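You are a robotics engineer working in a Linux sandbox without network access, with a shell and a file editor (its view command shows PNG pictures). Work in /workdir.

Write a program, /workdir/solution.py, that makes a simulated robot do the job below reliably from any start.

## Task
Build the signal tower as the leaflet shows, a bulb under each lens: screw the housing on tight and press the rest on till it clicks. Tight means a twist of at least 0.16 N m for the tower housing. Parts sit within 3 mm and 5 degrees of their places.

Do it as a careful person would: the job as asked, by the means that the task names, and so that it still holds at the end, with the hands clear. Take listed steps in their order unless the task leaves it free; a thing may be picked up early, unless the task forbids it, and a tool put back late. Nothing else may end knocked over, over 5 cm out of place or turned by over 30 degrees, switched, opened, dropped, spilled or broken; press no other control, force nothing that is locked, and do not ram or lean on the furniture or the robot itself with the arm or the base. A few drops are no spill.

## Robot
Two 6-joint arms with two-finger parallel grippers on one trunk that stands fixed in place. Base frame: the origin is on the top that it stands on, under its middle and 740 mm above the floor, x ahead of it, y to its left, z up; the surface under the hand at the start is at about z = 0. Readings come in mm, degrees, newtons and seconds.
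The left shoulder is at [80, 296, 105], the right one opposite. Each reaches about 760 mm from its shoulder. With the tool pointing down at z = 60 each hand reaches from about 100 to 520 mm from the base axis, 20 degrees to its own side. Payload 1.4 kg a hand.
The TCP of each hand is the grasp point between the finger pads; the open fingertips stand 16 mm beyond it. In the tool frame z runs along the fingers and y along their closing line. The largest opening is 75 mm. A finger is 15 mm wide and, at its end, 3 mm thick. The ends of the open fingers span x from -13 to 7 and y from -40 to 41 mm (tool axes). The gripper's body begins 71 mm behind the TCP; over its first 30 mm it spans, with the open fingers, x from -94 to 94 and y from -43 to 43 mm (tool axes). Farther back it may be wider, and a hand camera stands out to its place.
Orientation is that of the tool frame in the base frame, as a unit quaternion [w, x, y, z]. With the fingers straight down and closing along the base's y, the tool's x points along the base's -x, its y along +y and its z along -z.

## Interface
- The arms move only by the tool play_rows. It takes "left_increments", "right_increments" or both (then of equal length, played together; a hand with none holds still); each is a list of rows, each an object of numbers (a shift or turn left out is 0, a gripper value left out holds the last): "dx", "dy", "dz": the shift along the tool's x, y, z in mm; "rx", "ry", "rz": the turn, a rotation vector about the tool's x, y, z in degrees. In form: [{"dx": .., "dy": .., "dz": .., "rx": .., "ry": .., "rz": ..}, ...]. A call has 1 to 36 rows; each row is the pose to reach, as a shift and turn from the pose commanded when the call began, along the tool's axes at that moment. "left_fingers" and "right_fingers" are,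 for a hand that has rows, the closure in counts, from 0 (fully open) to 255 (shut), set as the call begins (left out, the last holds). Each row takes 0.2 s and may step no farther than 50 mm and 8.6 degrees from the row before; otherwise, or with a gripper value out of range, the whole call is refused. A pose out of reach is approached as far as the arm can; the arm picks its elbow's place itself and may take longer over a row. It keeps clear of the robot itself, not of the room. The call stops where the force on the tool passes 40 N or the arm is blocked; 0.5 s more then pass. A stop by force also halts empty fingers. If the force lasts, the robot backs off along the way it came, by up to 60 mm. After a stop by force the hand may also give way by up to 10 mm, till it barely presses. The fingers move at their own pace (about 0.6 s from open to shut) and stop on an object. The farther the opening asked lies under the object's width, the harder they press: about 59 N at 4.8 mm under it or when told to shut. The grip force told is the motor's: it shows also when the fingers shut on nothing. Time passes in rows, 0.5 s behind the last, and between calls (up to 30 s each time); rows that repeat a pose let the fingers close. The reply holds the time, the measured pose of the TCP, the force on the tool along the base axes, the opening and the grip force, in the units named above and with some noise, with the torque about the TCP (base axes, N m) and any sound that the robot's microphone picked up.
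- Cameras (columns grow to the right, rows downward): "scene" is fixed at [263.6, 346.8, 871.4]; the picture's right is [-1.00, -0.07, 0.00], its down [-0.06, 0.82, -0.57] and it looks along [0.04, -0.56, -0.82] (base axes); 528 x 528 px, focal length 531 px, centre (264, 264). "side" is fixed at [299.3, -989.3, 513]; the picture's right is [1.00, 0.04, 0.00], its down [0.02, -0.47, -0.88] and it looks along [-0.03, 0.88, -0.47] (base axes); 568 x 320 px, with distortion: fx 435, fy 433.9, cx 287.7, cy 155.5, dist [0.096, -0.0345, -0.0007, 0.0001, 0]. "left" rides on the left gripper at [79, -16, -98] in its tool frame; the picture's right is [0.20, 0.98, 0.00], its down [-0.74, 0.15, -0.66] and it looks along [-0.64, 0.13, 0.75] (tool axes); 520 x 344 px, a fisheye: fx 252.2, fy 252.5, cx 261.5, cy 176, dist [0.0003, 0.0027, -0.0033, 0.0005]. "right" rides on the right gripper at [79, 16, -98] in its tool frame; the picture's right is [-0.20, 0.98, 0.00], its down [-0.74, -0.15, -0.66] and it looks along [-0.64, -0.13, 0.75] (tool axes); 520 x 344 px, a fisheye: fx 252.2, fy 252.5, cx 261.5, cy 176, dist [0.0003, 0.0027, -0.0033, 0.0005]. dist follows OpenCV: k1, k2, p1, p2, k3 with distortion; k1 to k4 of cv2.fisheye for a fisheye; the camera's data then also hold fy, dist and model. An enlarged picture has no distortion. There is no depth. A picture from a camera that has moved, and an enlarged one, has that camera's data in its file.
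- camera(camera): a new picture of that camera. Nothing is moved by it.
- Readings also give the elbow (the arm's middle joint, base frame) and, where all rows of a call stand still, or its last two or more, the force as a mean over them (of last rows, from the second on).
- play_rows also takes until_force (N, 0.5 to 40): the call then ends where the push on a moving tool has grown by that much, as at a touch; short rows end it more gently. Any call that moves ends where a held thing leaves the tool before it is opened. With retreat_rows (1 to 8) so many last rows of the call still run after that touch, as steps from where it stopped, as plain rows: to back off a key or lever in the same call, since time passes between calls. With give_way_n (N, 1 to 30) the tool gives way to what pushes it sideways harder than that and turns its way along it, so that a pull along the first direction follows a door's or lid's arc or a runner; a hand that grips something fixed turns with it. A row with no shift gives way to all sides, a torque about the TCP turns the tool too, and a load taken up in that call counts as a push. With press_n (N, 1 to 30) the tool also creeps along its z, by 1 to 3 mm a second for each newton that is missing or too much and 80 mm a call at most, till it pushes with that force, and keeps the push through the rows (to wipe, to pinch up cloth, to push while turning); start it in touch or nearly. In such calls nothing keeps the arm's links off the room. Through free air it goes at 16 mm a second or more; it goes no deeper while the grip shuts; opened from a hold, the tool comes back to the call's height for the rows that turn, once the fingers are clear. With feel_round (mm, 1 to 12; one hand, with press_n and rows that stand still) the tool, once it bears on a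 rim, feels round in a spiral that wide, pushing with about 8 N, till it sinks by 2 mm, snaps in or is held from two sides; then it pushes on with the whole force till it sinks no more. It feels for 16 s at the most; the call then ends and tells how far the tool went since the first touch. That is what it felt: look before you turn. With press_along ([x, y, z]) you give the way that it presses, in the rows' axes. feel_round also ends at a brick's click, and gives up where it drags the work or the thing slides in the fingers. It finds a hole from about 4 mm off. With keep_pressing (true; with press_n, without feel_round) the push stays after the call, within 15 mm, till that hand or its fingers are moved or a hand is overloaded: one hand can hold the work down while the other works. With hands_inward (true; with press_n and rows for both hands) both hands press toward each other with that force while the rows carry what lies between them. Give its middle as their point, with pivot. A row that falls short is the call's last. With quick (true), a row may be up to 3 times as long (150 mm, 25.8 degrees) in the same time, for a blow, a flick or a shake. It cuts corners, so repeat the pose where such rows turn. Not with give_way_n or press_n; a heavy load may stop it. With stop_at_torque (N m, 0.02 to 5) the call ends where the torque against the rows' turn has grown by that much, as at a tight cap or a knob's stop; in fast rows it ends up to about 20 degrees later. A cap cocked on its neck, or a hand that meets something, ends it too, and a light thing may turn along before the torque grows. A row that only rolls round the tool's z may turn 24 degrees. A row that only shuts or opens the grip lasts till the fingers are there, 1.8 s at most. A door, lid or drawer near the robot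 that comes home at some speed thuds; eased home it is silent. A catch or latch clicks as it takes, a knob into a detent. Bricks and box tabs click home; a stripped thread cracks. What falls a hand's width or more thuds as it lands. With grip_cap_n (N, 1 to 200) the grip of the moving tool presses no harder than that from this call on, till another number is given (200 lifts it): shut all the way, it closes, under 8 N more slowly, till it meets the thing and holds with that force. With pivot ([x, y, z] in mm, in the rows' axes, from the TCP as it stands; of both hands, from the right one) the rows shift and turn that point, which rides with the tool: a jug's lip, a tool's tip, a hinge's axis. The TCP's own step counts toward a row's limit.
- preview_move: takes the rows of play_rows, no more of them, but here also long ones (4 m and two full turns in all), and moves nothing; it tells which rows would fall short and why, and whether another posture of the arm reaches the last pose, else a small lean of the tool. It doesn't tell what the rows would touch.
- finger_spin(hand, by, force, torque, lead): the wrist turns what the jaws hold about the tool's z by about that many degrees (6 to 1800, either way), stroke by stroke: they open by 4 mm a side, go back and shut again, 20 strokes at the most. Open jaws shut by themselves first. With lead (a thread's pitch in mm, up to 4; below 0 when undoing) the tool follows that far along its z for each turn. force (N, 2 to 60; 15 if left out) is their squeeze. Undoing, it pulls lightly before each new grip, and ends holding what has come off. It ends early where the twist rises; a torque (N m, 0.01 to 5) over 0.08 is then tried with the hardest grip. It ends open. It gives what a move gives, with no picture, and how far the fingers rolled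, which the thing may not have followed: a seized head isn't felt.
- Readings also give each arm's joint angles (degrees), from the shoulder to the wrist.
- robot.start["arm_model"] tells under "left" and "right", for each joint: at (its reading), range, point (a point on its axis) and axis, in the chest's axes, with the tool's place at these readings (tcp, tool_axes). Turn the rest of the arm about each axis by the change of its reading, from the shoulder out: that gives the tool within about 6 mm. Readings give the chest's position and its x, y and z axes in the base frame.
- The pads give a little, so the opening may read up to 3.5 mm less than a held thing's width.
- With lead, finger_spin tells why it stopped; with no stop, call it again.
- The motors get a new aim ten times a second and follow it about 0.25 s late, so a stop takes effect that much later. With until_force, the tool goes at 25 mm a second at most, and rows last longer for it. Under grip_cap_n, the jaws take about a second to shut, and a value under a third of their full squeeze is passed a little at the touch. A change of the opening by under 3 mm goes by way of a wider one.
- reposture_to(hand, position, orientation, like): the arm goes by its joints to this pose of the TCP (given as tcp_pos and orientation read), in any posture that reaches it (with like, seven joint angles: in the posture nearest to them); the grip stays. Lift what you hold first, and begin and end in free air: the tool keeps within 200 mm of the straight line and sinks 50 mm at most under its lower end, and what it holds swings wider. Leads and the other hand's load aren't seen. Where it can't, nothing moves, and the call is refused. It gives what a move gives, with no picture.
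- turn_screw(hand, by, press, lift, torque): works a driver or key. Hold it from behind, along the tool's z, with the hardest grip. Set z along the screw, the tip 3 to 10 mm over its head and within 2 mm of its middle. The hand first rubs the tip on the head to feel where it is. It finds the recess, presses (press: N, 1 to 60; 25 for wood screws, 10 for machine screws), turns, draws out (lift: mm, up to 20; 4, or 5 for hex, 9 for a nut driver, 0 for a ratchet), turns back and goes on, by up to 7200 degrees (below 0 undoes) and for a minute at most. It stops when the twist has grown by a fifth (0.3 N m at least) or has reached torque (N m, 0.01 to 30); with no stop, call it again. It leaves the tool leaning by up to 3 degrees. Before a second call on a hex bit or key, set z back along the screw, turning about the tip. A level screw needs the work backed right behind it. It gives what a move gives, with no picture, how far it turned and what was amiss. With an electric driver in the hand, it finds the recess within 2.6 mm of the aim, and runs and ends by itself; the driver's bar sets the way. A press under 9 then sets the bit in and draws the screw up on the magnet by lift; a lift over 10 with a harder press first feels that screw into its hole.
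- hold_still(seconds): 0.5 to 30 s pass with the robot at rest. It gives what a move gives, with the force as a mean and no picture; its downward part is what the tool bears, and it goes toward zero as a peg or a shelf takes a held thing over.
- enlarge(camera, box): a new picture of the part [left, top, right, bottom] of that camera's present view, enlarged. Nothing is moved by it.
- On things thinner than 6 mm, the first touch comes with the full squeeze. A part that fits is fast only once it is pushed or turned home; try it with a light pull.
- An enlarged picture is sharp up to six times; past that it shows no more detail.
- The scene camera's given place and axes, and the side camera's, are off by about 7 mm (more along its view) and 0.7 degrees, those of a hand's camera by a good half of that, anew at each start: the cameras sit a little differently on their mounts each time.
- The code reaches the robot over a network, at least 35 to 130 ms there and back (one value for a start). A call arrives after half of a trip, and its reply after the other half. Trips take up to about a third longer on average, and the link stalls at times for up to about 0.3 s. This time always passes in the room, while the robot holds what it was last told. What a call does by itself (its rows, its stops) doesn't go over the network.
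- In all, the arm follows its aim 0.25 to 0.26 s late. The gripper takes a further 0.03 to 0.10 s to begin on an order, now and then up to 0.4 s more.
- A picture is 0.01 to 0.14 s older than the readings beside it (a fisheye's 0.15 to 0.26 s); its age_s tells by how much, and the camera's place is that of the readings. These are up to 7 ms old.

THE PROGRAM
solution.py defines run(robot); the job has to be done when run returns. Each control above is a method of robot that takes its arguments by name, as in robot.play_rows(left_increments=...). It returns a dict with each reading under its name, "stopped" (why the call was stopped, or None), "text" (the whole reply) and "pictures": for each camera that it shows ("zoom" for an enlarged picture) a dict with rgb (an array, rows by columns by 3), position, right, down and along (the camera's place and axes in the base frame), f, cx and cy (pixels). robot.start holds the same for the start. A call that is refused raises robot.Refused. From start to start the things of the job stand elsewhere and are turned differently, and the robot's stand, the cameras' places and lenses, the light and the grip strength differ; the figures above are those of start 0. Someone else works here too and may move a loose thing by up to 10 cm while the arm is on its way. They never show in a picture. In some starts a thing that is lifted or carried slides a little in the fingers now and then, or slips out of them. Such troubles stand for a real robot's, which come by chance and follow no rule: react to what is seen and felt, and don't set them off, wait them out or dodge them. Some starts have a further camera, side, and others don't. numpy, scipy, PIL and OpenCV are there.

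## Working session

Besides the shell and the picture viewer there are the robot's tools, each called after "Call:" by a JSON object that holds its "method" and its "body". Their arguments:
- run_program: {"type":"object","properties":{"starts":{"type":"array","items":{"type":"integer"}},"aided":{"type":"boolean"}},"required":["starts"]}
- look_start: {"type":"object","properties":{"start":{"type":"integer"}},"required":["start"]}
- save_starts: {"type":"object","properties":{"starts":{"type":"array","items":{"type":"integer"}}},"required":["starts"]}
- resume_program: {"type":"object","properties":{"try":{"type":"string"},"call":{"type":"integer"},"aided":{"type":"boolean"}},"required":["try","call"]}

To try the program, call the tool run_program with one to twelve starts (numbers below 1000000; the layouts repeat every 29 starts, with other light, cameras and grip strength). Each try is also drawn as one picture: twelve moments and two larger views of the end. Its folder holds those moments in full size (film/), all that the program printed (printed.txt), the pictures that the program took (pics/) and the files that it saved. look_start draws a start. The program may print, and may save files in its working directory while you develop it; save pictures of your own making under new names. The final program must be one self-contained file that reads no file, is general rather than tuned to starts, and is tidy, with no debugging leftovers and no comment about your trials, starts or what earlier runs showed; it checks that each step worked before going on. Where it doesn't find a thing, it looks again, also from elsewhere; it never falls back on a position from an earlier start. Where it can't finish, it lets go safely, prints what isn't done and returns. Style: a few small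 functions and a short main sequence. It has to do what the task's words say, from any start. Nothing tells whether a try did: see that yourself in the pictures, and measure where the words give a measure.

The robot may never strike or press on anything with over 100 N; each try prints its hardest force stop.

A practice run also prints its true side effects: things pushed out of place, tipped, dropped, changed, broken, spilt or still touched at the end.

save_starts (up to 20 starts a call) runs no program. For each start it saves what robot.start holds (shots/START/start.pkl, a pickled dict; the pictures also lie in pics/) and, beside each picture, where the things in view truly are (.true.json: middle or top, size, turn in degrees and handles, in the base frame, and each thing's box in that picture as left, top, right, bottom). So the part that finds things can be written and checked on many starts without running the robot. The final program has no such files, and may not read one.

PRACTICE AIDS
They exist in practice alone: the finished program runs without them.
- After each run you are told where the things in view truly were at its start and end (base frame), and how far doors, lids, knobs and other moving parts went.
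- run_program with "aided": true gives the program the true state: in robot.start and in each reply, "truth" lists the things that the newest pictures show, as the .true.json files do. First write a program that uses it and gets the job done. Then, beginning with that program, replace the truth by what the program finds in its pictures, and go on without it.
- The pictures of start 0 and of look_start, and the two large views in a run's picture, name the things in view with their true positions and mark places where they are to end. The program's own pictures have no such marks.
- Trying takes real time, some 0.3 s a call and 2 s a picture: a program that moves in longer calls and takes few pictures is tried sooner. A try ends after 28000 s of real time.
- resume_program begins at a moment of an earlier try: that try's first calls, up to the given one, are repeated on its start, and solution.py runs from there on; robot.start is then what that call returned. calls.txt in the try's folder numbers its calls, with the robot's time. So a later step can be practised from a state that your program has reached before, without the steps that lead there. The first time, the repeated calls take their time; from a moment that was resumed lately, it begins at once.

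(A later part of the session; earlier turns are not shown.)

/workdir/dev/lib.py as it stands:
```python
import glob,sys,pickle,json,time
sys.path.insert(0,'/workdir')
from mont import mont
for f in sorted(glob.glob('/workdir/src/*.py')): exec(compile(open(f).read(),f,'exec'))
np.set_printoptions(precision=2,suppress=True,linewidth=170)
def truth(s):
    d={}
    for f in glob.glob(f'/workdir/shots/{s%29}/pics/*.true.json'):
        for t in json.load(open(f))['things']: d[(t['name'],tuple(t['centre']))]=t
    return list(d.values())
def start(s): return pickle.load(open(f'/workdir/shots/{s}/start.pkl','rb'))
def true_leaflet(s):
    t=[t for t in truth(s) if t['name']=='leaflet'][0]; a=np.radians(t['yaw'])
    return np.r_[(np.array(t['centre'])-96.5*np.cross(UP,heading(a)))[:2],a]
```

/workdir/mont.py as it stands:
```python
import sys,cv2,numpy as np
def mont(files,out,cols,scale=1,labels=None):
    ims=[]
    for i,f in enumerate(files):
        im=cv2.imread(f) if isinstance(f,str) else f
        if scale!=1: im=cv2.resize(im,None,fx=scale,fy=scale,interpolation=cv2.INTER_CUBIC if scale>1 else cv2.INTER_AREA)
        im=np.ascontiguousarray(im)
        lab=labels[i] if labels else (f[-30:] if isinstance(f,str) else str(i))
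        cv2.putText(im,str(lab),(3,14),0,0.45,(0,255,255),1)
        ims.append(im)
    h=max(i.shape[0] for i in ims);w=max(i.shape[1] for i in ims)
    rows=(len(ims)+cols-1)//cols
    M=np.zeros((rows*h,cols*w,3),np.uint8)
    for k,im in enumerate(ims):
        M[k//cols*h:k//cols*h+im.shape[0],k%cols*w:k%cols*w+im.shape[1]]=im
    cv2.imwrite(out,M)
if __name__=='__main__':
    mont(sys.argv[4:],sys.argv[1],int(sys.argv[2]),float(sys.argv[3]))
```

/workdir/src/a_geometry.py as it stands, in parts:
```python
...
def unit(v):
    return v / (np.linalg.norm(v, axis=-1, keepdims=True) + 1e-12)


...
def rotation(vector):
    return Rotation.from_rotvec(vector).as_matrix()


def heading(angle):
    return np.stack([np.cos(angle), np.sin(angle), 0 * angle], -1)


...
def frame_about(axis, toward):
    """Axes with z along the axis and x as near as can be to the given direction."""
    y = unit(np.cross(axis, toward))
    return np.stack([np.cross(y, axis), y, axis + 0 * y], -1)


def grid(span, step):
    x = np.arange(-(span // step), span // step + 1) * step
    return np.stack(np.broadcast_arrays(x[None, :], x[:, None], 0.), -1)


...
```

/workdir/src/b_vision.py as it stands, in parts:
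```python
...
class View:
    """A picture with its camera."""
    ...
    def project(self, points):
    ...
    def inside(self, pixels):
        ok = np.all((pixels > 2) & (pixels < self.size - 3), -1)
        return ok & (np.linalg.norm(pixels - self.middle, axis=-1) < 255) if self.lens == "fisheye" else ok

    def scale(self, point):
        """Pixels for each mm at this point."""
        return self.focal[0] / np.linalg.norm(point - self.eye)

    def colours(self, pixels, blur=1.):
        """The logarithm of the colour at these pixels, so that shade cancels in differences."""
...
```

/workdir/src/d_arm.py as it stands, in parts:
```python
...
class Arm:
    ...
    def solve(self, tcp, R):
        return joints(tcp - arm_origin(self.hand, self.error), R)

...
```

View /workdir/v/a.png

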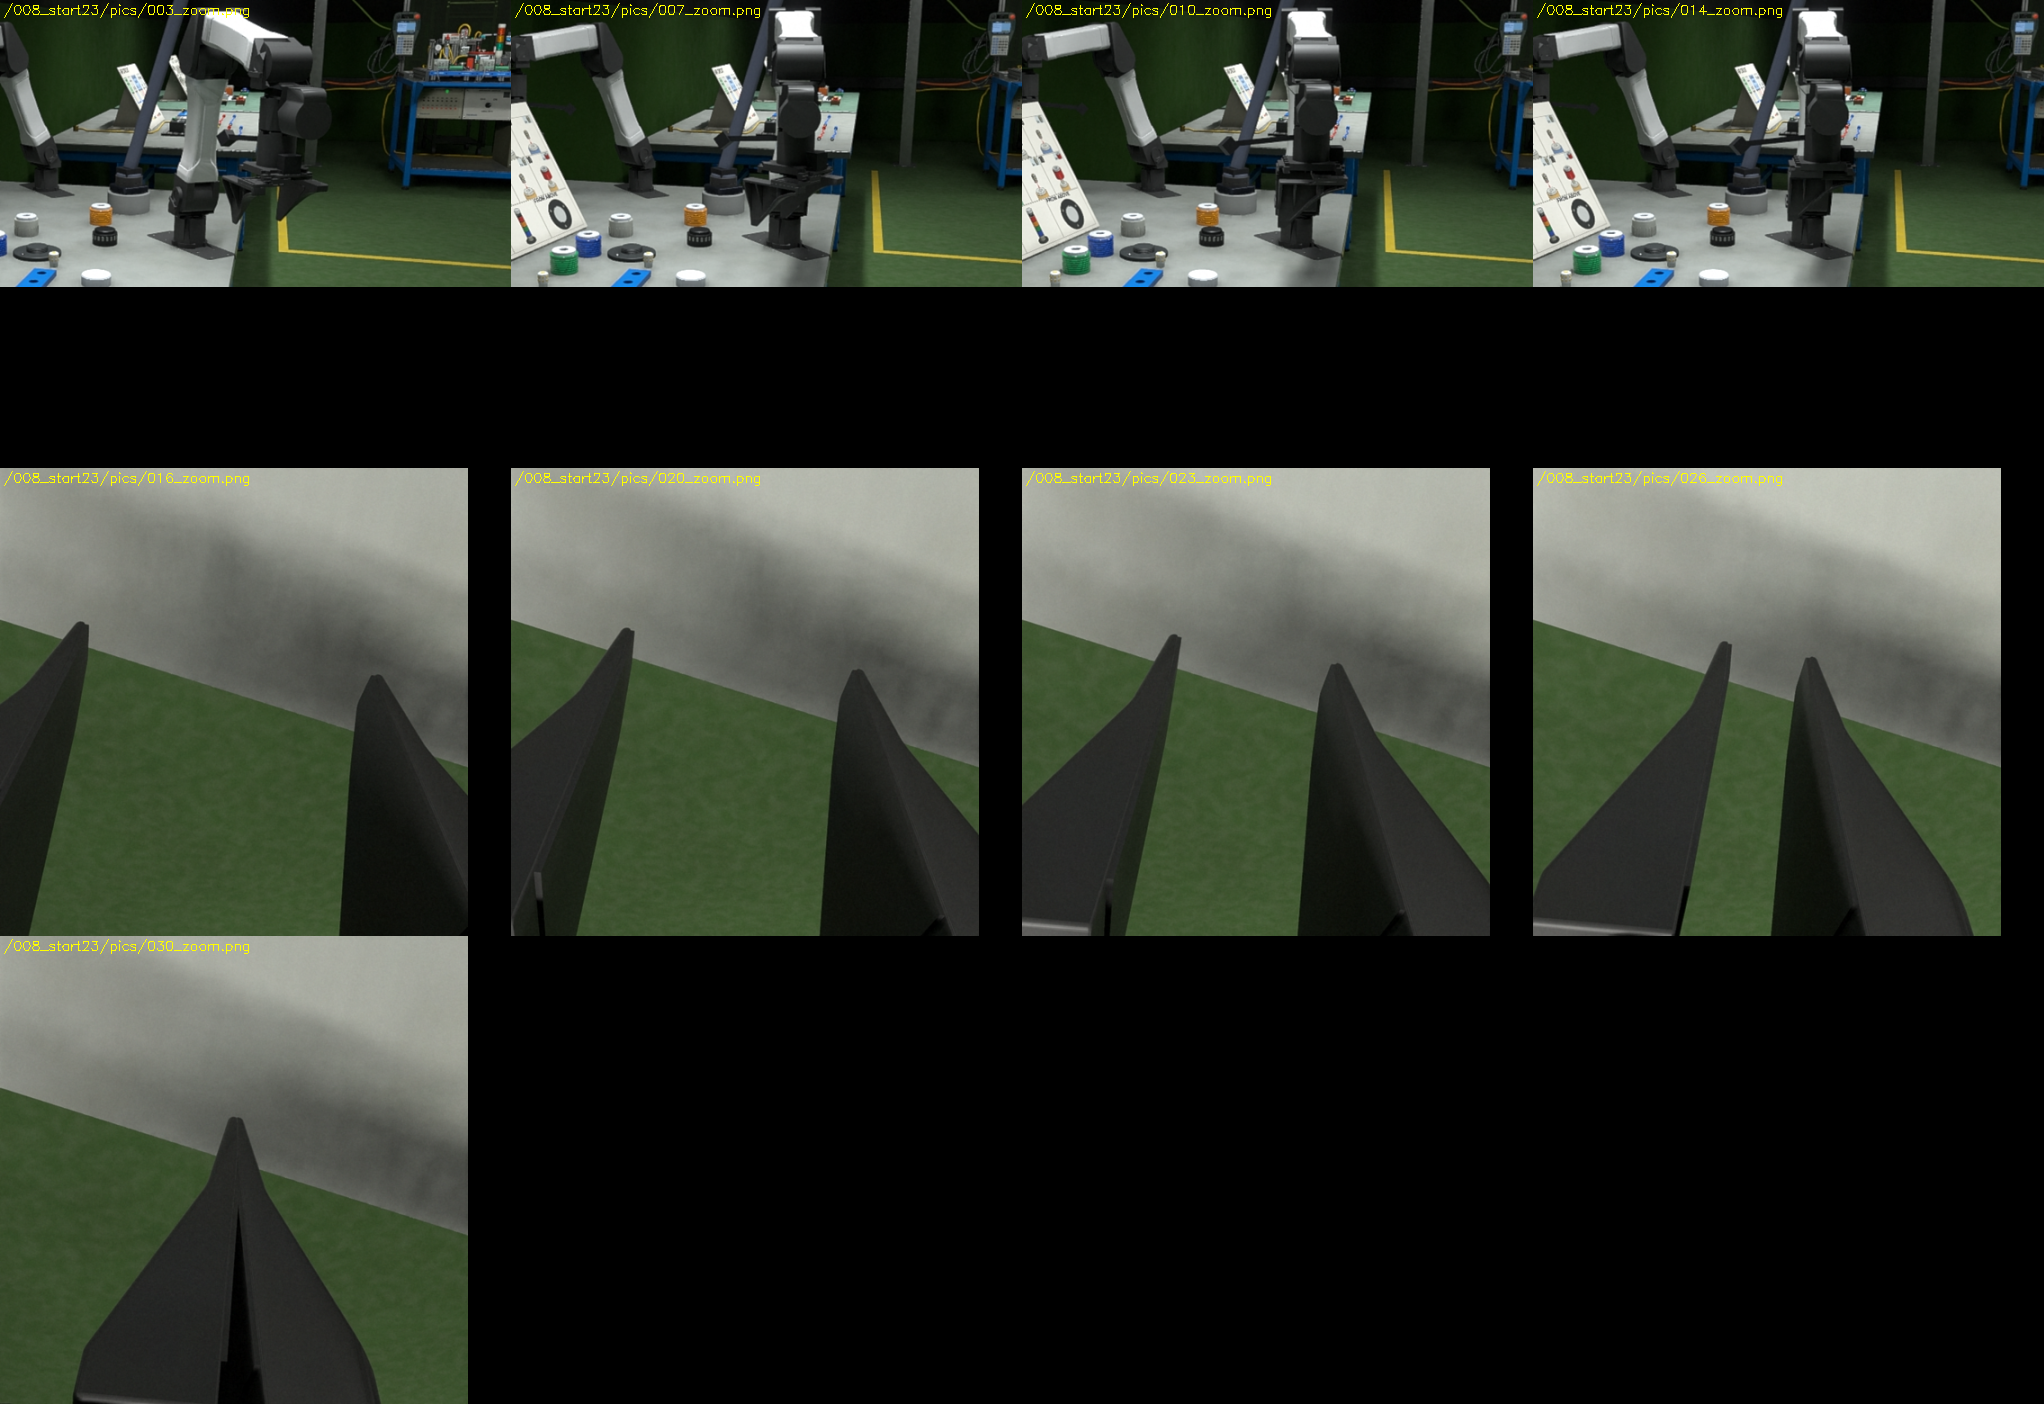

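View /workdir/v/b.png

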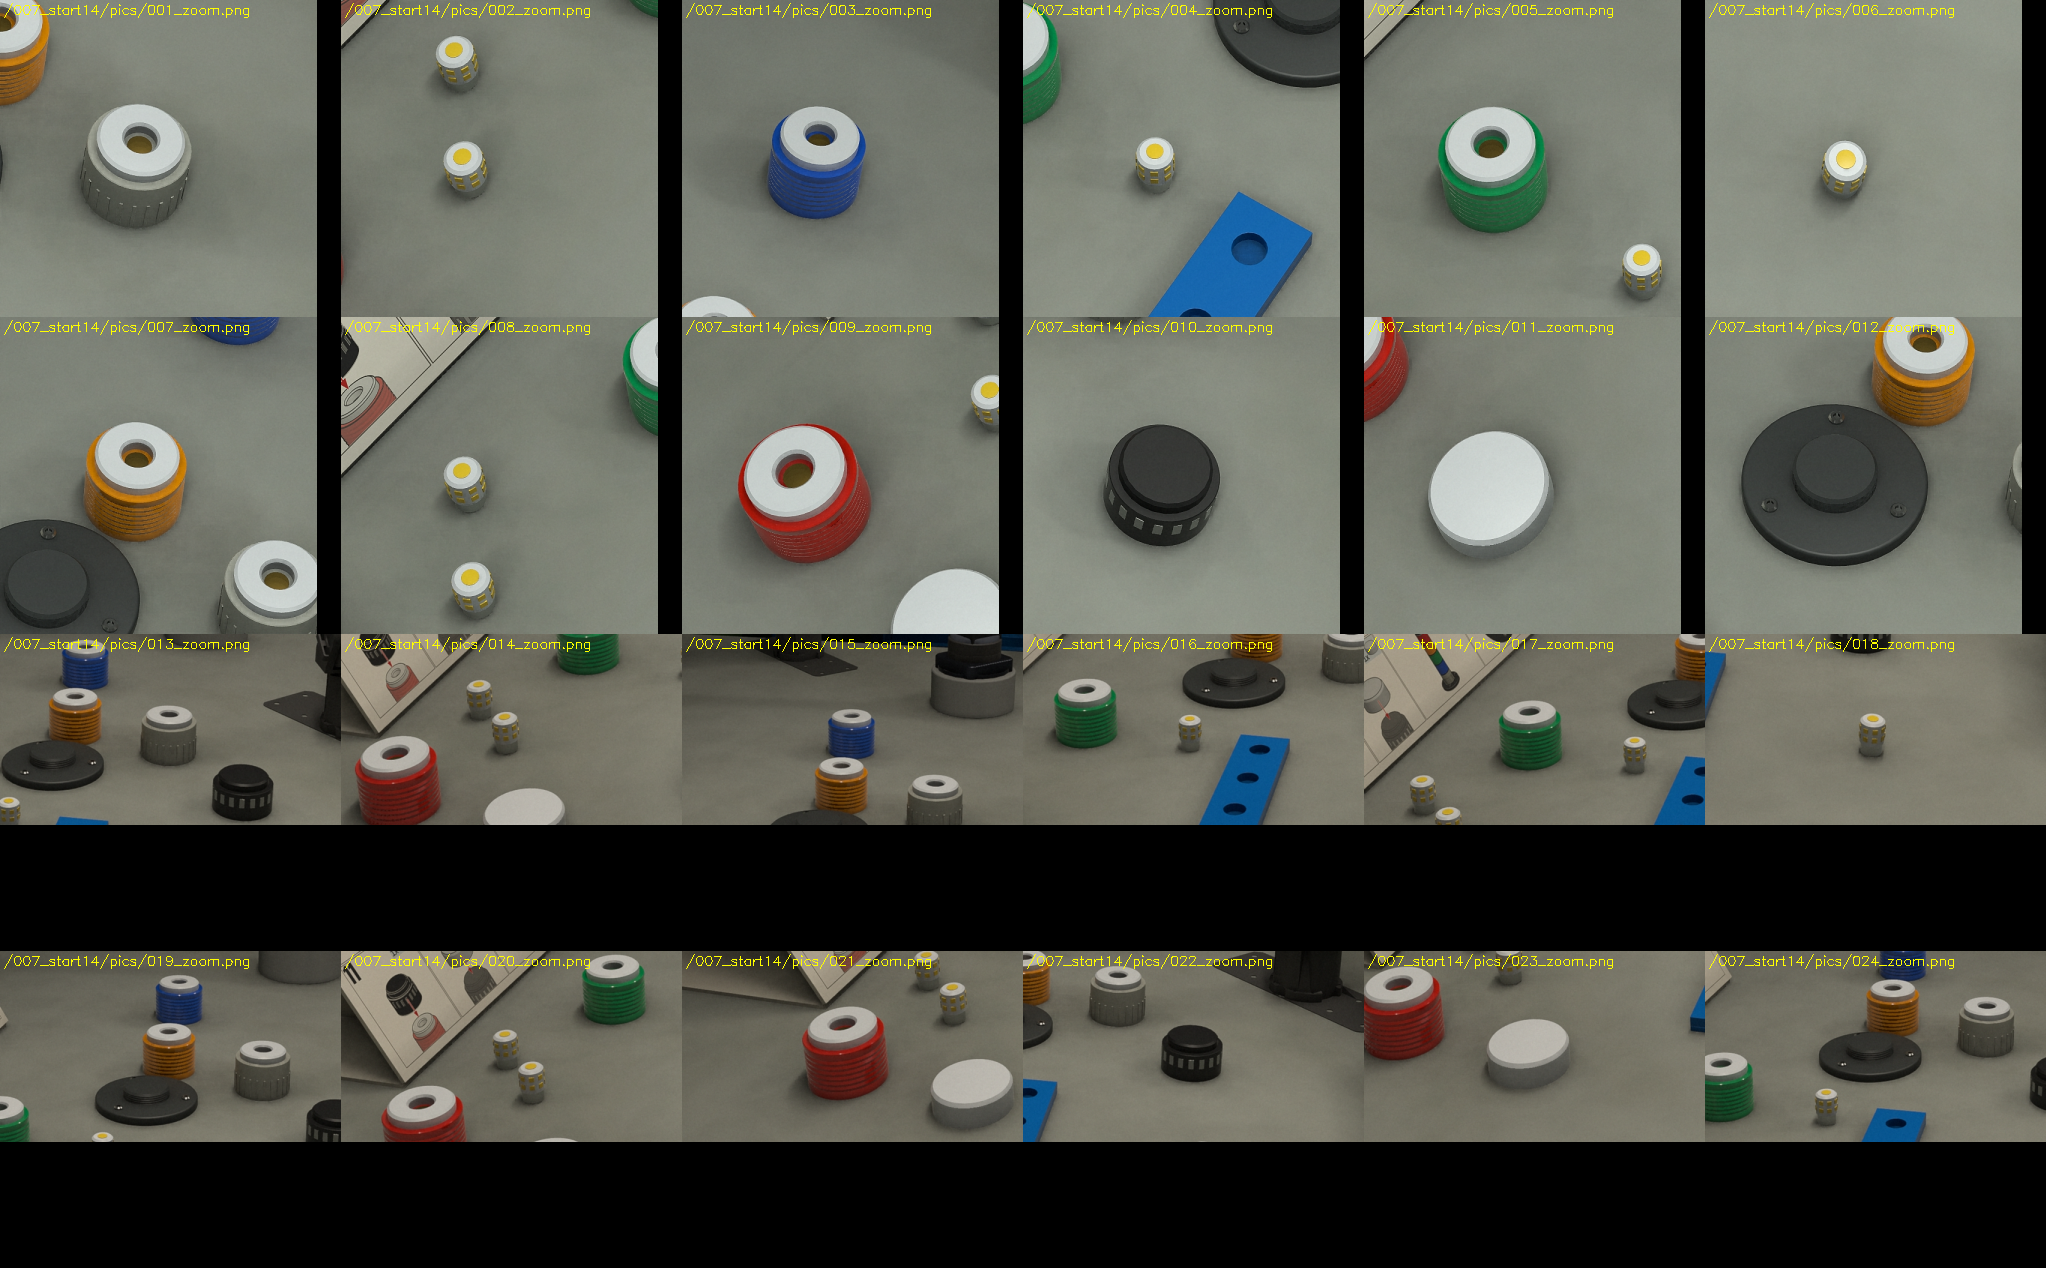

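```bash
cd /workdir; cat > src/c_parts.py <<'E'

# ---------------------------------------------------------------- the parts

# Outline (radius, height) from foot to top, and the radius of a ring that shows on the top.
SHAPES = {"lens": ([(25, 0), (25, 34), (21, 34), (21, 39.5), (19.5, 41)], 9),
          "buzzer": ([(25, 0), (25, 24), (21, 24), (21, 29.5), (19.5, 31)], 0),
          "cap": ([(25, 0), (25, 17), (23, 19)], 0),
          "bulb": ([(7, 0), (7, 8), (8, 8), (8, 24.5), (6.5, 26)], 3.8),
          "base": ([(45, 0), (45, 8), (20, 8), (20, 18.5), (18.5, 20)], 0)}
HUES = {"blue": (-.6, -.15, .8), "green": (-.7, .7, 0), "orange": (.65, .1, -.75), "red": (.82, -.4, -.42)}


class Part:
    """A turned part, placed by the middle of its foot and its axis."""

    def __init__(self, kind, foot, axis=UP):
        self.kind, self.foot, self.axis = kind, np.array(foot, float), axis
        outline, self.ring = SHAPES.get(kind, SHAPES["lens"])
        self.outline = np.array(outline, float)
        self.radius, self.height = self.outline.max(0)

    @property
    def middle(self):
        return self.foot + self.axis * self.height / 2

    def moved(self, shift, R=np.eye(3), pivot=0.):
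        return Part(self.kind, R @ (self.foot - pivot) + pivot + shift, R @ self.axis)

    def holds(self, points):
        offset = points - self.foot
        z = offset @ self.axis
        radius = np.interp(z, self.outline[:, 1] + 1e-6 * np.arange(len(self.outline)), self.outline[:, 0], 0, 0)
        return dot(offset, offset) - z * z < radius * (radius - .1) - 1e-6

    def ring_at(self, radius, height, eye, angles):
        """Points of a ring round the axis; the angles count from the side that faces the eye."""
        return self.foot + (radius * heading(angles) + height * UP) @ frame_about(self.axis, eye - self.foot).T

    def edges(self, eye):
        """Points on its rims and on its flanks as seen from the eye, and the edges' directions there."""
        rings = [*self.outline, *[(self.ring, self.height)] * (self.ring > 0)]
        angles = np.linspace(0, 2 * np.pi, 41)[1:]
        points = [self.ring_at(r, z, eye, angles) for r, z in rings]
        tangents = [self.ring_at(1, 0, eye, angles + np.pi / 2) - self.foot] * len(rings)
        away = np.linalg.norm(np.cross(eye - self.foot, self.axis))
        for (r, low), (r_top, high) in zip(self.outline, self.outline[1:]):
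            if r == r_top and away > r:
                for z in np.arange(low + 1, high - .5, 2):
                    points.append(self.ring_at(r, z, eye, np.arccos(r / away) * np.array([-1, 1])))
                    tangents.append([self.axis] * 2)
        return np.vstack(points), np.vstack(tangents)

    def balls(self):
        r = min(self.radius, self.height / 2)
        middles = self.ring_at(self.radius - r, self.height / 2, np.array([1., 9e3, 1.]), np.arange(6) * np.pi / 3)
        return np.c_[middles, [r * 1.15] * 6]


def visible_edges(view, parts, others=()):
    """The parts' edge points that show in the view, their pixels and the edges' normals there."""
    points, tangents = map(np.vstack, zip(*[part.edges(view.eye) for part in parts]))
    rays = points[:, None] + unit(view.eye - points)[:, None] * np.linspace(.8, 9, 14)[:, None] ** 2
    shown = ~np.any([part.holds(rays).any(1) for part in (*parts, *others)], 0)
    points, tangents = points[shown], tangents[shown]
    pixels = view.project(points)
    return points, pixels, unit(view.project(points + .1 * tangents) - pixels)[:, ::-1] * [-1, 1]


def edge_score(view, pixels, normals):
    """From 0 to 1: how well edges of the picture run through these pixels."""
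    across, along = view.contrast(pixels, normals), view.contrast(pixels, normals[..., ::-1] * [1, -1])
    return np.mean(across ** 2 / (across ** 2 + 4 * along ** 2 + .002) * view.inside(pixels), -1)


def slide(view, parts, shifts, others=()):
    """The best of these shifts for the parts, and its score."""
    points, _, normals = visible_edges(view, parts, others)
    scores = edge_score(view, view.project(points[::2] + shifts[:, None]), normals[::2])
    return shifts[scores.argmax()], scores.max()


def nearest_edges(view, pixels, normals, reach):
    """How far along its normal the best edge lies from each pixel, and that edge's contrast."""
    steps = np.linspace(-reach, reach, 31)
    contrast = view.contrast(pixels[:, None] + normals[:, None] * steps[:, None], normals[:, None])
    before, at, after = contrast[:, :-2], contrast[:, 1:-1], contrast[:, 2:]
    peaks = at * (at >= before) * (at > after)
    best = np.arange(len(pixels)), (peaks * np.exp(-3 * (steps[1:-1] / reach) ** 2)).argmax(1)
    rest = np.clip(.5 * (before - after)[best] / np.minimum((before - 2 * at + after)[best], -1e-9), -.5, .5)
    return steps[1 + best[1]] + rest * reach / 15, peaks[best] * view.inside(pixels)


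def fit(view, parts, loose=30., lean=8., others=(), reaches=(2.5, 1.8, 1.2, .8, .6, .6)):
    """Move the parts as one body onto the picture's edges; loose (mm) and lean (degrees) say how freely."""
    stiffness = 1 / np.r_[np.ones(3) * loose, np.radians([lean] * 3)] ** 2
    total = np.zeros(6)
    for reach in reaches:
        pivot = parts[-1].middle
        reach = max(reach * view.scale(pivot), 1.5)
        points, pixels, normals = visible_edges(view, parts, others)
        misses, contrast = nearest_edges(view, pixels, normals, reach)
        slopes = np.stack([dot(view.project(points + .1 * way) - pixels, normals) * 10 for way in np.eye(3)], 1)
        slopes = np.c_[slopes, np.cross(points - pivot, slopes)]
        step, noise = np.zeros(6), reach / 2
        for _ in range(6):
            weights = contrast / (contrast + .05) / (1 + ((misses - slopes @ step) / noise) ** 2) ** 2
            noise = max(reach / 4, .4)
            weighted = slopes.T * weights / (2 * noise) ** 2
            step = np.linalg.solve(weighted @ slopes + np.diag(stiffness), weighted @ misses - stiffness * total)
        total += step
        parts = [part.moved(step[:3], rotation(step[3:]), pivot) for part in parts]
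    return parts, edge_score(view, *visible_edges(view, parts, others)[1:])


def tints(view, part):
    """The colours of a part's centre, top and flank, against the table round it."""
    def tint(radius, height, arc=np.pi):
        return np.median(view.colours(view.project(part.ring_at(radius, height, view.eye, np.linspace(-arc, arc, 24)))), 0)
    table = tint(part.radius + 14, 0, 2.2)
    top, flank = part.outline[-1], part.outline[1]
    return (tint(top[0] * .15, top[1]) - table, tint(top[0] * .8, top[1]) - table,
            tint(flank[0], flank[1] * .7, 1.2) - table)


def ring_votes(view, radius, height, places, step):
    """For each place of a grid, how well a level ring of this radius shows above it."""
    flat = view.colours(view.project(places + height * UP))
    gradient = cv2.Sobel(flat, -1, 1, 0) + 1j * cv2.Sobel(flat, -1, 0, 1)
    field = (gradient ** 2).sum(-1) / ((np.abs(gradient) ** 2).sum(-1) + .1)
    offsets = grid(radius + 3 * step, step)
    offsets = offsets[..., 0] + 1j * offsets[..., 1]
    ring = np.exp(-((np.abs(offsets) - radius) / step) ** 2)
    ring = ring / ring.sum() * np.exp(2j * np.angle(offsets))
    return cv2.filter2D(field.real, -1, ring.real) + cv2.filter2D(field.imag, -1, ring.imag)


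def candidates(view, shape, middle, span):
    """Places on the table where this shape fits the view, with their scores."""
    model = Part(shape, (0, 0, 0))
    radius, height = model.outline[1 if shape == "base" else -2]
    step = 1.2 if shape == "bulb" else 2.
    places = grid(span, step) + middle
    votes = ring_votes(view, radius - .5, height + .5, places, step)
    peaks = np.argwhere((votes == cv2.dilate(votes, np.ones((9, 9)))) & (votes > .2))
    peaks = peaks[view.inside(view.project(places[tuple(peaks.T)] + model.middle))]
    for peak in sorted(map(tuple, peaks), key=lambda p: -votes[p])[:25]:
        shift, score = slide(view, [model.moved(places[peak])], grid(4, 1).reshape(-1, 3))
        if score > .25:
            yield score, model.moved(places[peak] + shift)
E
cat > dev/t11.py <<'E'
from lib import *
import sys
def views(path):
    L=pickle.load(open(path,'rb'))
    for n,k,r in L:
        if n in('enlarge','camera'):
            p=r['pictures']; yield View(k['camera'],p.get('zoom') or p[k['camera']]),n
def footprint(view):
    P=(grid(800,25)+[350,0,0]).reshape(-1,3); P=P[view.inside(view.project(P+15*UP))&(P[:,0]>-150)&(P[:,0]<900)]
    if not len(P): return None
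    return (P.min(0)+P.max(0))/2, np.ptp(P,axis=0).max()/2+50
if __name__=='__main__':
  rows=[]
  for s in (1,6,9,22,11,32):
    T=truth(s)
    for v,n in views(f'/workdir/runs/009_start{s}/log.pkl'):
        if v.name!='scene' or n!='enlarge': continue
        fp=footprint(v)
        if fp is None: continue
        t0=time.time()
        for shape in SHAPES:
            for sc,p in candidates(v,shape,*fp):
                d=[(np.hypot(*(np.array(t['centre'][:2])-p.foot[:2])),t['name']) for t in T]
                rows.append((s,shape,sc,p.foot,min(d),tints(v,p),v.scale(p.foot)))
        print(s,fp[1],round(time.time()-t0,2),end='; ')
  pickle.dump(rows,open('/tmp/rows.pkl','wb'))
  print()
  for shape in SHAPES:
    print(shape)
    for r in sorted([r for r in rows if r[1]==shape],key=lambda r:-r[2])[:45:2]:
        print(f"{r[0]:2} {r[2]:.2f} {r[3][0]:4.0f} {r[3][1]:4.0f} {r[4][0]:3.0f} {r[4][1][-6:]:6}",*[np.round(t,1) for t in r[5]],round(r[6],1))
E
cd dev; python3 t11.py
```

```text
1 350.0 1.21; 1 237.5 0.85; 1 337.5 0.9; 1 237.5 0.57; 1 350.0 0.79; 1 262.5 0.7; 6 325.0 0.81; 6 325.0 0.97; 6 287.5 0.73; 6 137.5 0.24; 6 350.0 0.9; 6 312.5 0.96; 6 275.0 0.84; 6 250.0 0.67; 6 350.0 1.11; 6 312.5 1.07; 6 275.0 0.98; 6 237.5 0.92; 6 350.0 1.04; 6 312.5 1.04; 6 275.0 0.82; 6 250.0 0.83; 6 225.0 0.51; 6 287.5 0.69; 6 300.0 0.87; 6 250.0 0.89; 9 412.5 1.08; 9 287.5 1.09; 9 212.5 0.51; 9 375.0 1.09; 9 262.5 0.76; 9 200.0 0.23; 9 337.5 1.01; 9 262.5 0.5; 9 187.5 0.15; 9 300.0 0.89; 9 275.0 0.61; 9 200.0 0.45; 22 337.5 0.93; 22 262.5 0.72; 22 212.5 0.66; 22 350.0 0.86; 22 250.0 0.56; 22 200.0 0.37; 22 337.5 0.92; 22 250.0 0.68; 22 200.0 0.42; 22 312.5 0.99; 22 262.5 0.82; 22 200.0 0.53; 11 325.0 1.76; 11 262.5 0.89; 11 225.0 0.47; 11 325.0 0.86; 11 250.0 0.93; 11 212.5 0.57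; 11 337.5 1.16; 11 262.5 0.87; 11 200.0 0.54; 11 312.5 1.05; 11 262.5 0.69; 11 212.5 0.49; 32 425.0 1.28; 32 337.5 1.08; 32 275.0 0.57; 32 412.5 1.23; 32 325.0 0.96; 32 275.0 0.78; 32 412.5 1.4; 32 337.5 1.22; 32 275.0 0.63; 32 400.0 1.32; 32 325.0 1.1; 32 262.5 0.95; 
lens
 6 0.95  274   82  29 lens   [-0.3 -0.5 -1.3] [0.5 0.5 0.6] [ 0.1 -0.3 -0.8] 1.5
22 0.93  445  122   4 lens   [-0.5 -0.9 -1.3] [0.5 0.5 0.6] [-0.1 -0.9 -0.9] 1.7
11 0.93  615  564  26 lens   [-0.3 -0.8 -0.9] [0.4 0.5 0.5] [-0.1 -1.  -1. ] 1.3
32 0.91  248  331  15 lens   [-0.8 -0.7 -0.7] [0.3 0.3 0.4] [-1.  -0.3 -0.6] 1.7
 6 0.90  366  105  32 lens   [-0.9 -0.5 -1. ] [0.6 0.6 0.6] [-0.8 -0.3 -0.6] 1.5
11 0.90  274  134  22 lens   [-0.8 -0.8 -0.3] [0.6 0.6 0.6] [-0.9 -0.5  0. ] 1.6
32 0.89  248  332  15 lens   [-1.  -0.7 -0.8] [0.3 0.3 0.4] [-1.  -0.3 -0.7] 1.7
 1 0.88  318  122  11 lens   [-0.  -0.3 -0.8] [0.6 0.6 0.6] [-0.2 -0.5 -0.9] 1.5
 1 0.88  204  -42  11 lens   [0.7 0.5 0.1] [0.6 0.6 0.6] [-0.9 -0.8 -0.5] 1.6
22 0.88  252  185   2 lens   [-0.4 -0.7 -1. ] [0.6 0.6 0.7] [ 0.1 -0.3 -0.8] 1.5
 6 0.87  402  186  34 lens   [-0.2 -1.  -1.4] [0.6 0.6 0.6] [-0.1 -0.8 -0.9] 1.5
 6 0.87  400  186  33 lens   [-0.3 -1.  -1.5] [0.6 0.6 0.7] [-0.  -0.8 -0.9] 1.5
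22 0.87  182  -64   6 lens   [-0.7 -0.6 -0.4] [0.5 0.5 0.5] [-1.  -0.7 -0.1] 1.4
 9 0.86   70 -100  41 lens   [-0.3 -0.3 -0.2] [0.5 0.5 0.5] [-1.1 -0.7 -0. ] 1.3
22 0.85  660  394   5 lens   [ 0.2  0.  -0.6] [0.6 0.6 0.7] [-0.8 -0.4 -0.6] 2.0
11 0.85  108   59  20 ousing [-0.1 -0.3 -0.9] [0.6 0.6 0.6] [-0.3 -0.3 -0.4] 1.7
22 0.83  353   84   4 ousing [-0.6 -0.7 -0.7] [0.5 0.5 0.5] [-0.4 -0.4 -0.5] 1.6
11 0.82  348  288  23 lens   [-0.5 -0.2 -0.7] [0.8 0.7 0.8] [-0.8  0.  -0.3] 1.5
 9 0.81  438  168  19 lens   [-0.5 -0.9 -1. ] [0.5 0.5 0.6] [-0.1 -0.9 -0.9] 1.7
 1 0.78  150  108   6 buzzer [-0.6 -0.6 -0.6] [-0.6 -0.6 -0.6] [-0.8 -0.8 -0.8] 1.5
 6 0.72  172  252  24 buzzer [-0.7 -0.7 -0.6] [-0.7 -0.7 -0.6] [-0.9 -0.8 -0.9] 1.5
22 0.69  354   84   5 ousing [-0.6 -0.6 -0.6] [0.5 0.5 0.6] [-0.4 -0.4 -0.4] 1.6
 6 0.67  402  186  35 lens   [-0.3 -0.8 -1.2] [0.6 0.7 0.7] [ 0.  -0.3 -0.4] 1.5
buzzer
 1 0.94  152  114  12 buzzer [-0.6 -0.6 -0.6] [-0.6 -0.6 -0.6] [-0.8 -0.8 -0.8] 1.5
 6 0.88  176  258  30 buzzer [-0.7 -0.7 -0.7] [-0.7 -0.7 -0.7] [-0.9 -0.9 -0.9] 1.5
 9 0.88  426  164   8 lens   [-0.5 -0.9 -0.8] [0.5 0.5 0.6] [-0.1 -0.9 -0.9] 1.7
32 0.87  598  445  25 lens   [-0.4 -0.9 -1. ] [0.5 0.5 0.6] [-0.1 -0.9 -0.9] 1.8
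22 0.87  234  347   1 buzzer [-0.5 -0.5 -0.5] [-0.5 -0.5 -0.5] [-0.8 -0.7 -0.8] 1.5
 1 0.85  320  128  17 lens   [ 0.2 -0.1 -0.8] [0.6 0.6 0.6] [-0.2 -0.5 -0.9] 1.4
22 0.85  436  118   6 lens   [-0.4 -0.9 -1.3] [0.5 0.5 0.6] [ 0.  -0.8 -0.8] 1.7
32 0.84   78   37  15 buzzer [-1.1 -1.1 -1. ] [-1.1 -1.1 -1.1] [-0.7 -0.7 -0.8] 1.5
32 0.84  246  320  24 lens   [-0.8 -0.6 -0.7] [0.5 0.5 0.5] [-0.9 -0.2 -0.5] 1.7
22 0.83  240  182  11 lens   [-0.4 -0.6 -0.9] [0.7 0.7 0.7] [ 0.2 -0.2 -0.8] 1.5
32 0.83   78   38  16 buzzer [-1.1 -1.1 -1. ] [-1.1 -1.1 -1.1] [-0.8 -0.8 -0.8] 1.5
 6 0.83  370  110  39 lens   [-0.9 -0.7 -1.2] [0.6 0.6 0.6] [-0.8 -0.2 -0.6] 1.5
 9 0.83  160   20  18 lens   [-0.5 -0.4 -0.4] [0.5 0.5 0.6] [-1.  -0.3 -0.6] 1.4
11 0.82  280  135  29 lens   [-0.9 -0.8 -0.5] [0.6 0.6 0.7] [-0.8 -0.5  0.1] 1.6
32 0.82   78   36  17 buzzer [-1.1 -1.1 -1. ] [-1.1 -1.1 -1.1] [-0.8 -0.8 -0.8] 1.5
 1 0.81  206  -38  16 lens   [0.7 0.5 0.2] [0.6 0.6 0.6] [-0.9 -0.8 -0.5] 1.6
 1 0.81  206  -38  16 lens   [0.6 0.5 0.1] [0.6 0.6 0.6] [-0.9 -0.8 -0.4] 1.6
 9 0.81  298  146  23 buzzer [-1.1 -1.1 -1. ] [-1.1 -1.1 -1. ] [-0.8 -0.8 -0.8] 1.5
11 0.80  114   60  26 ousing [-0.1 -0.3 -0.8] [0.6 0.6 0.7] [-0.3 -0.3 -0.3] 1.7
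 9 0.79   56 -106  26 lens   [-0.4 -0.3 -0.2] [0.5 0.5 0.6] [-1.  -0.6 -0. ] 1.2
11 0.79  114   59  26 ousing [-0.1 -0.3 -0.9] [0.6 0.6 0.6] [-0.3 -0.3 -0.3] 1.7
22 0.78  654  394   5 lens   [ 0.  -0.1 -0.7] [0.6 0.6 0.7] [-0.8 -0.4 -0.6] 2.0
22 0.77  170  -70  10 lens   [-0.6 -0.6 -0.3] [0.6 0.6 0.6] [-0.9 -0.6  0. ] 1.3
cap
 1 0.87  540  311  11 er cap [0.5 0.5 0.6] [0.5 0.5 0.6] [-0.4 -0.4 -0.4] 1.2
 1 0.86  540  310  11 er cap [0.5 0.5 0.6] [0.5 0.5 0.6] [-0.4 -0.4 -0.4] 1.2
 9 0.85  783  -10  18 er cap [0.4 0.4 0.5] [0.4 0.4 0.5] [-0.3 -0.3 -0.2] 1.9
32 0.84  504  262  16 er cap [0.4 0.5 0.5] [0.4 0.4 0.5] [-0.4 -0.3 -0.3] 1.7
 1 0.83  150  118  17 buzzer [-0.5 -0.6 -0.5] [-0.7 -0.7 -0.6] [-1. -1. -1.] 1.5
 1 0.81  206  -34  20 lens   [0.9 0.8 0.2] [0.6 0.6 0.7] [-0.5 -0.4 -0.1] 1.6
 9 0.80  420  160   3 lens   [-0.4 -1.  -1.3] [0.5 0.5 0.6] [-0.3 -0.9 -0.9] 1.7
22 0.79  428  116  14 lens   [-0.3 -0.8 -1.3] [0.6 0.6 0.6] [-0.  -0.8 -0.9] 1.7
 9 0.78  290  144  15 buzzer [-1.  -1.1 -1. ] [-1.1 -1.1 -1. ] [-0.8 -0.8 -0.8] 1.5
22 0.77  428  116  14 lens   [-0.3 -0.8 -1.4] [0.5 0.6 0.6] [-0.1 -0.9 -0.9] 1.7
 6 0.77  280   92  41 lens   [-0.3 -0.5 -1.2] [0.6 0.6 0.7] [ 0.1 -0.3 -0.8] 1.5
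 6 0.77  282   92  42 lens   [-0.3 -0.6 -1.3] [0.6 0.6 0.7] [ 0.1 -0.3 -0.9] 1.5
22 0.77  228  179  22 lens   [-0.3 -0.6 -1.1] [0.6 0.6 0.7] [ 0.1 -0.2 -1.1] 1.5
32 0.76  244  309  34 lens   [-0.7 -0.4 -0.7] [0.6 0.6 0.6] [-0.7 -0.2 -0.5] 1.7
 1 0.76  322  132  22 lens   [ 0.6  0.4 -0.2] [0.6 0.6 0.6] [-0.2 -0.5 -0.8] 1.4
 1 0.75  323  132  22 lens   [ 0.6  0.4 -0.2] [0.6 0.6 0.6] [-0.2 -0.5 -0.9] 1.4
 9 0.75  238  266   2 lens   [-0.2 -0.2 -0.6] [0.4 0.6 0.7] [ 0.  -0.1 -0.8] 1.5
11 0.74  638  576  52 lens   [-0.3 -0.9 -1.1] [0.5 0.5 0.6] [ 0.  -1.  -1.1] 1.3
11 0.73  261  236  28 buzzer [-0.9 -0.9 -0.8] [-1. -1. -1.] [-1.1 -1.1 -1.1] 1.6
32 0.73   76   28  22 buzzer [-1. -1. -1.] [-1.1 -1.1 -1. ] [-0.8 -0.8 -0.8] 1.5
 6 0.72  410  196  47 lens   [-0.6 -0.9 -1.4] [0.7 0.7 0.7] [ 0.1 -0.7 -0.7] 1.4
22 0.71  226  346   9 buzzer [-0.5 -0.5 -0.5] [-0.5 -0.6 -0.5] [-0.8 -0.8 -0.8] 1.5
32 0.71   74   22  28 buzzer [-1. -1. -1.] [-1. -1. -1.] [-1.2 -1.2 -1.2] 1.5
bulb
 1 0.83  243  290  13 d bulb [ 0.6  0.4 -0.6] [0.5 0.5 0.4] [-0.5 -0.5 -0.6] 1.3
 9 0.81  713   51  16 d bulb [ 0.5  0.4 -0.9] [0.5 0.5 0.5] [-0.4 -0.4 -0.4] 1.9
 9 0.81  713   51  16 d bulb [ 0.5  0.4 -0.9] [0.5 0.5 0.5] [-0.5 -0.4 -0.5] 1.9
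22 0.81  512  302   4 d bulb [ 0.6  0.4 -0.6] [0.5 0.5 0.6] [-0.5 -0.5 -0.5] 1.8
 9 0.80  712   51  16 d bulb [ 0.5  0.4 -0.9] [0.5 0.5 0.5] [-0.4 -0.4 -0.4] 1.9
 1 0.80  439  270  12 d bulb [ 0.5  0.4 -0.5] [0.5 0.5 0.4] [-0.6 -0.6 -0.6] 1.3
22 0.80  516  363   4 d bulb [ 0.6  0.4 -0.5] [0.5 0.5 0.5] [-0.6 -0.6 -0.6] 1.8
 9 0.80  345  234  19 d bulb [ 0.5  0.4 -0.8] [0.5 0.5 0.5] [-0.5 -0.5 -0.5] 1.6
 9 0.80  712   52  16 d bulb [ 0.5  0.4 -0.8] [0.5 0.5 0.5] [-0.4 -0.4 -0.4] 1.9
 9 0.79  345  234  19 d bulb [ 0.5  0.4 -0.8] [0.5 0.5 0.5] [-0.5 -0.5 -0.5] 1.6
22 0.79  516  363   4 d bulb [ 0.5  0.4 -0.5] [0.5 0.5 0.5] [-0.6 -0.6 -0.6] 1.8
22 0.78  512  303   4 d bulb [ 0.5  0.4 -0.6] [0.5 0.5 0.5] [-0.5 -0.5 -0.5] 1.8
32 0.78  325  309  16 d bulb [ 0.5  0.4 -0.8] [0.5 0.5 0.4] [-0.4 -0.4 -0.4] 1.7
 6 0.78  226  385  32 d bulb [ 0.6  0.4 -0.6] [0.5 0.5 0.5] [-0.6 -0.6 -0.6] 1.4
 6 0.78  226  385  33 d bulb [ 0.6  0.4 -0.6] [0.5 0.5 0.5] [-0.6 -0.5 -0.6] 1.4
11 0.77  386  111  24 d bulb [ 0.5  0.3 -0.9] [0.5 0.4 0.4] [-0.4 -0.4 -0.4] 1.5
 6 0.77  226  386  33 d bulb [ 0.6  0.4 -0.6] [0.5 0.5 0.5] [-0.5 -0.5 -0.5] 1.4
 9 0.77  196  103  28 d bulb [ 0.5  0.3 -0.7] [0.4 0.4 0.4] [-0.5 -0.5 -0.5] 1.4
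22 0.77  403  408   3 d bulb [ 0.6  0.4 -0.5] [0.5 0.5 0.5] [-0.5 -0.5 -0.5] 1.7
22 0.76  514  213   3 d bulb [ 0.5  0.4 -0.7] [0.5 0.5 0.5] [-0.5 -0.5 -0.5] 1.8
 1 0.76  383  310  13 d bulb [ 0.6  0.4 -0.4] [0.5 0.5 0.4] [-0.6 -0.6 -0.6] 1.3
11 0.76  386  111  24 d bulb [ 0.5  0.4 -0.8] [0.5 0.4 0.4] [-0.4 -0.4 -0.4] 1.5
 6 0.75  372  259  34 d bulb [ 0.6  0.4 -0.8] [0.6 0.6 0.5] [-0.5 -0.5 -0.5] 1.4
base
 1 0.88  353  222  80 d bulb [-0.5 -0.5 -0.5] [-0.5 -0.5 -0.5] [-1.5 -1.5 -1.6] 1.4
22 0.82  357  214 111 lens   [-0.7 -0.7 -0.7] [-0.7 -0.7 -0.7] [-1.3 -1.2 -1.2] 1.6
22 0.81  357  214 111 lens   [-0.7 -0.7 -0.7] [-0.7 -0.7 -0.7] [-1.3 -1.3 -1.2] 1.6
32 0.76  340  206  76 d bulb [-0.6 -0.5 -0.5] [-0.6 -0.5 -0.5] [-1.2 -1.2 -1.2] 1.6
11 0.74  375  216  79 lens   [-0.4 -0.4 -0.4] [-0.4 -0.4 -0.4] [-1.2 -1.2 -1.2] 1.5
 9 0.72  374   58 114 lens   [-0.7 -0.7 -0.7] [-0.7 -0.7 -0.7] [-1.3 -1.3 -1.3] 1.6
 1 0.60  352  222  81 d bulb [-0.3 -0.3 -0.2] [-0.3 -0.3 -0.2] [-1.3 -1.3 -1.3] 1.4
 1 0.57  354  222  80 d bulb [-0.5 -0.5 -0.5] [-0.5 -0.5 -0.5] [-1.4 -1.4 -1.4] 1.4
 9 0.51  -28  -16 112 lens   [-1. -1. -1.] [-0.9 -1.  -0.9] [0.1 0.1 0.1] 1.2
22 0.48  236  188  14 lens   [0.5 0.5 0.6] [ 0.2 -0.1 -0.2] [-0.2 -0.2 -0.2] 1.5
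 9 0.46  -56  -30 120 lens   [-0.4 -0.4 -0.2] [-1.  -1.  -0.9] [-1.2 -1.2 -1. ] 1.2
11 0.45  632  570  44 lens   [ 0.1 -0.  -0.1] [0.2 0.2 0.3] [-0.1 -0.1 -0.1] 1.3
32 0.44  228  164  26 lens   [0.4 0.4 0.5] [ 0.1 -0.2 -0.5] [-0.2 -0.2 -0.2] 1.6
22 0.43  436  112  11 lens   [0.4 0.4 0.4] [0.2 0.2 0.3] [-0.1 -0.1 -0.1] 1.7
32 0.43  248  316  25 lens   [0.4 0.4 0.4] [-0.3 -0.2 -0.2] [-0.2 -0.2 -0.2] 1.7
 1 0.43  392  524 150 lens   [-0.8 -0.8 -0.9] [-0.7 -0.7 -0.7] [0.1 0.1 0.1] 1.1
11 0.42  446  268   9 lens   [ 0.1 -0.3 -0.9] [ 0.  -0.3 -1.1] [-0.3 -0.3 -0.3] 1.4
32 0.42  -46  -88 190 buzzer [-1.3 -1.3 -1.2] [-1.3 -1.3 -1.2] [-1.  -1.  -0.9] 1.4
32 0.42  222 -204  94 ousing [-0.2 -0.3 -0.2] [-0.3 -0.3 -0.3] [-1.  -1.1 -1. ] 1.4
32 0.42  212 -240 131 ousing [0.3 0.3 0.3] [0.3 0.3 0.3] [0.5 0.4 0.4] 1.4
32 0.41  602  441  27 lens   [0.4 0.4 0.4] [0.2 0.1 0.2] [-0.2 -0.2 -0.2] 1.8
 1 0.41  407  506 146 lens   [-2.  -2.1 -2.1] [-1.9 -2.  -1.9] [-1.5 -1.5 -1.5] 1.1
 6 0.41   25    1 201 ousing [-1.1 -1.1 -1. ] [-1.1 -1.1 -1.1] [-0.4 -0.4 -0.4] 1.6
```

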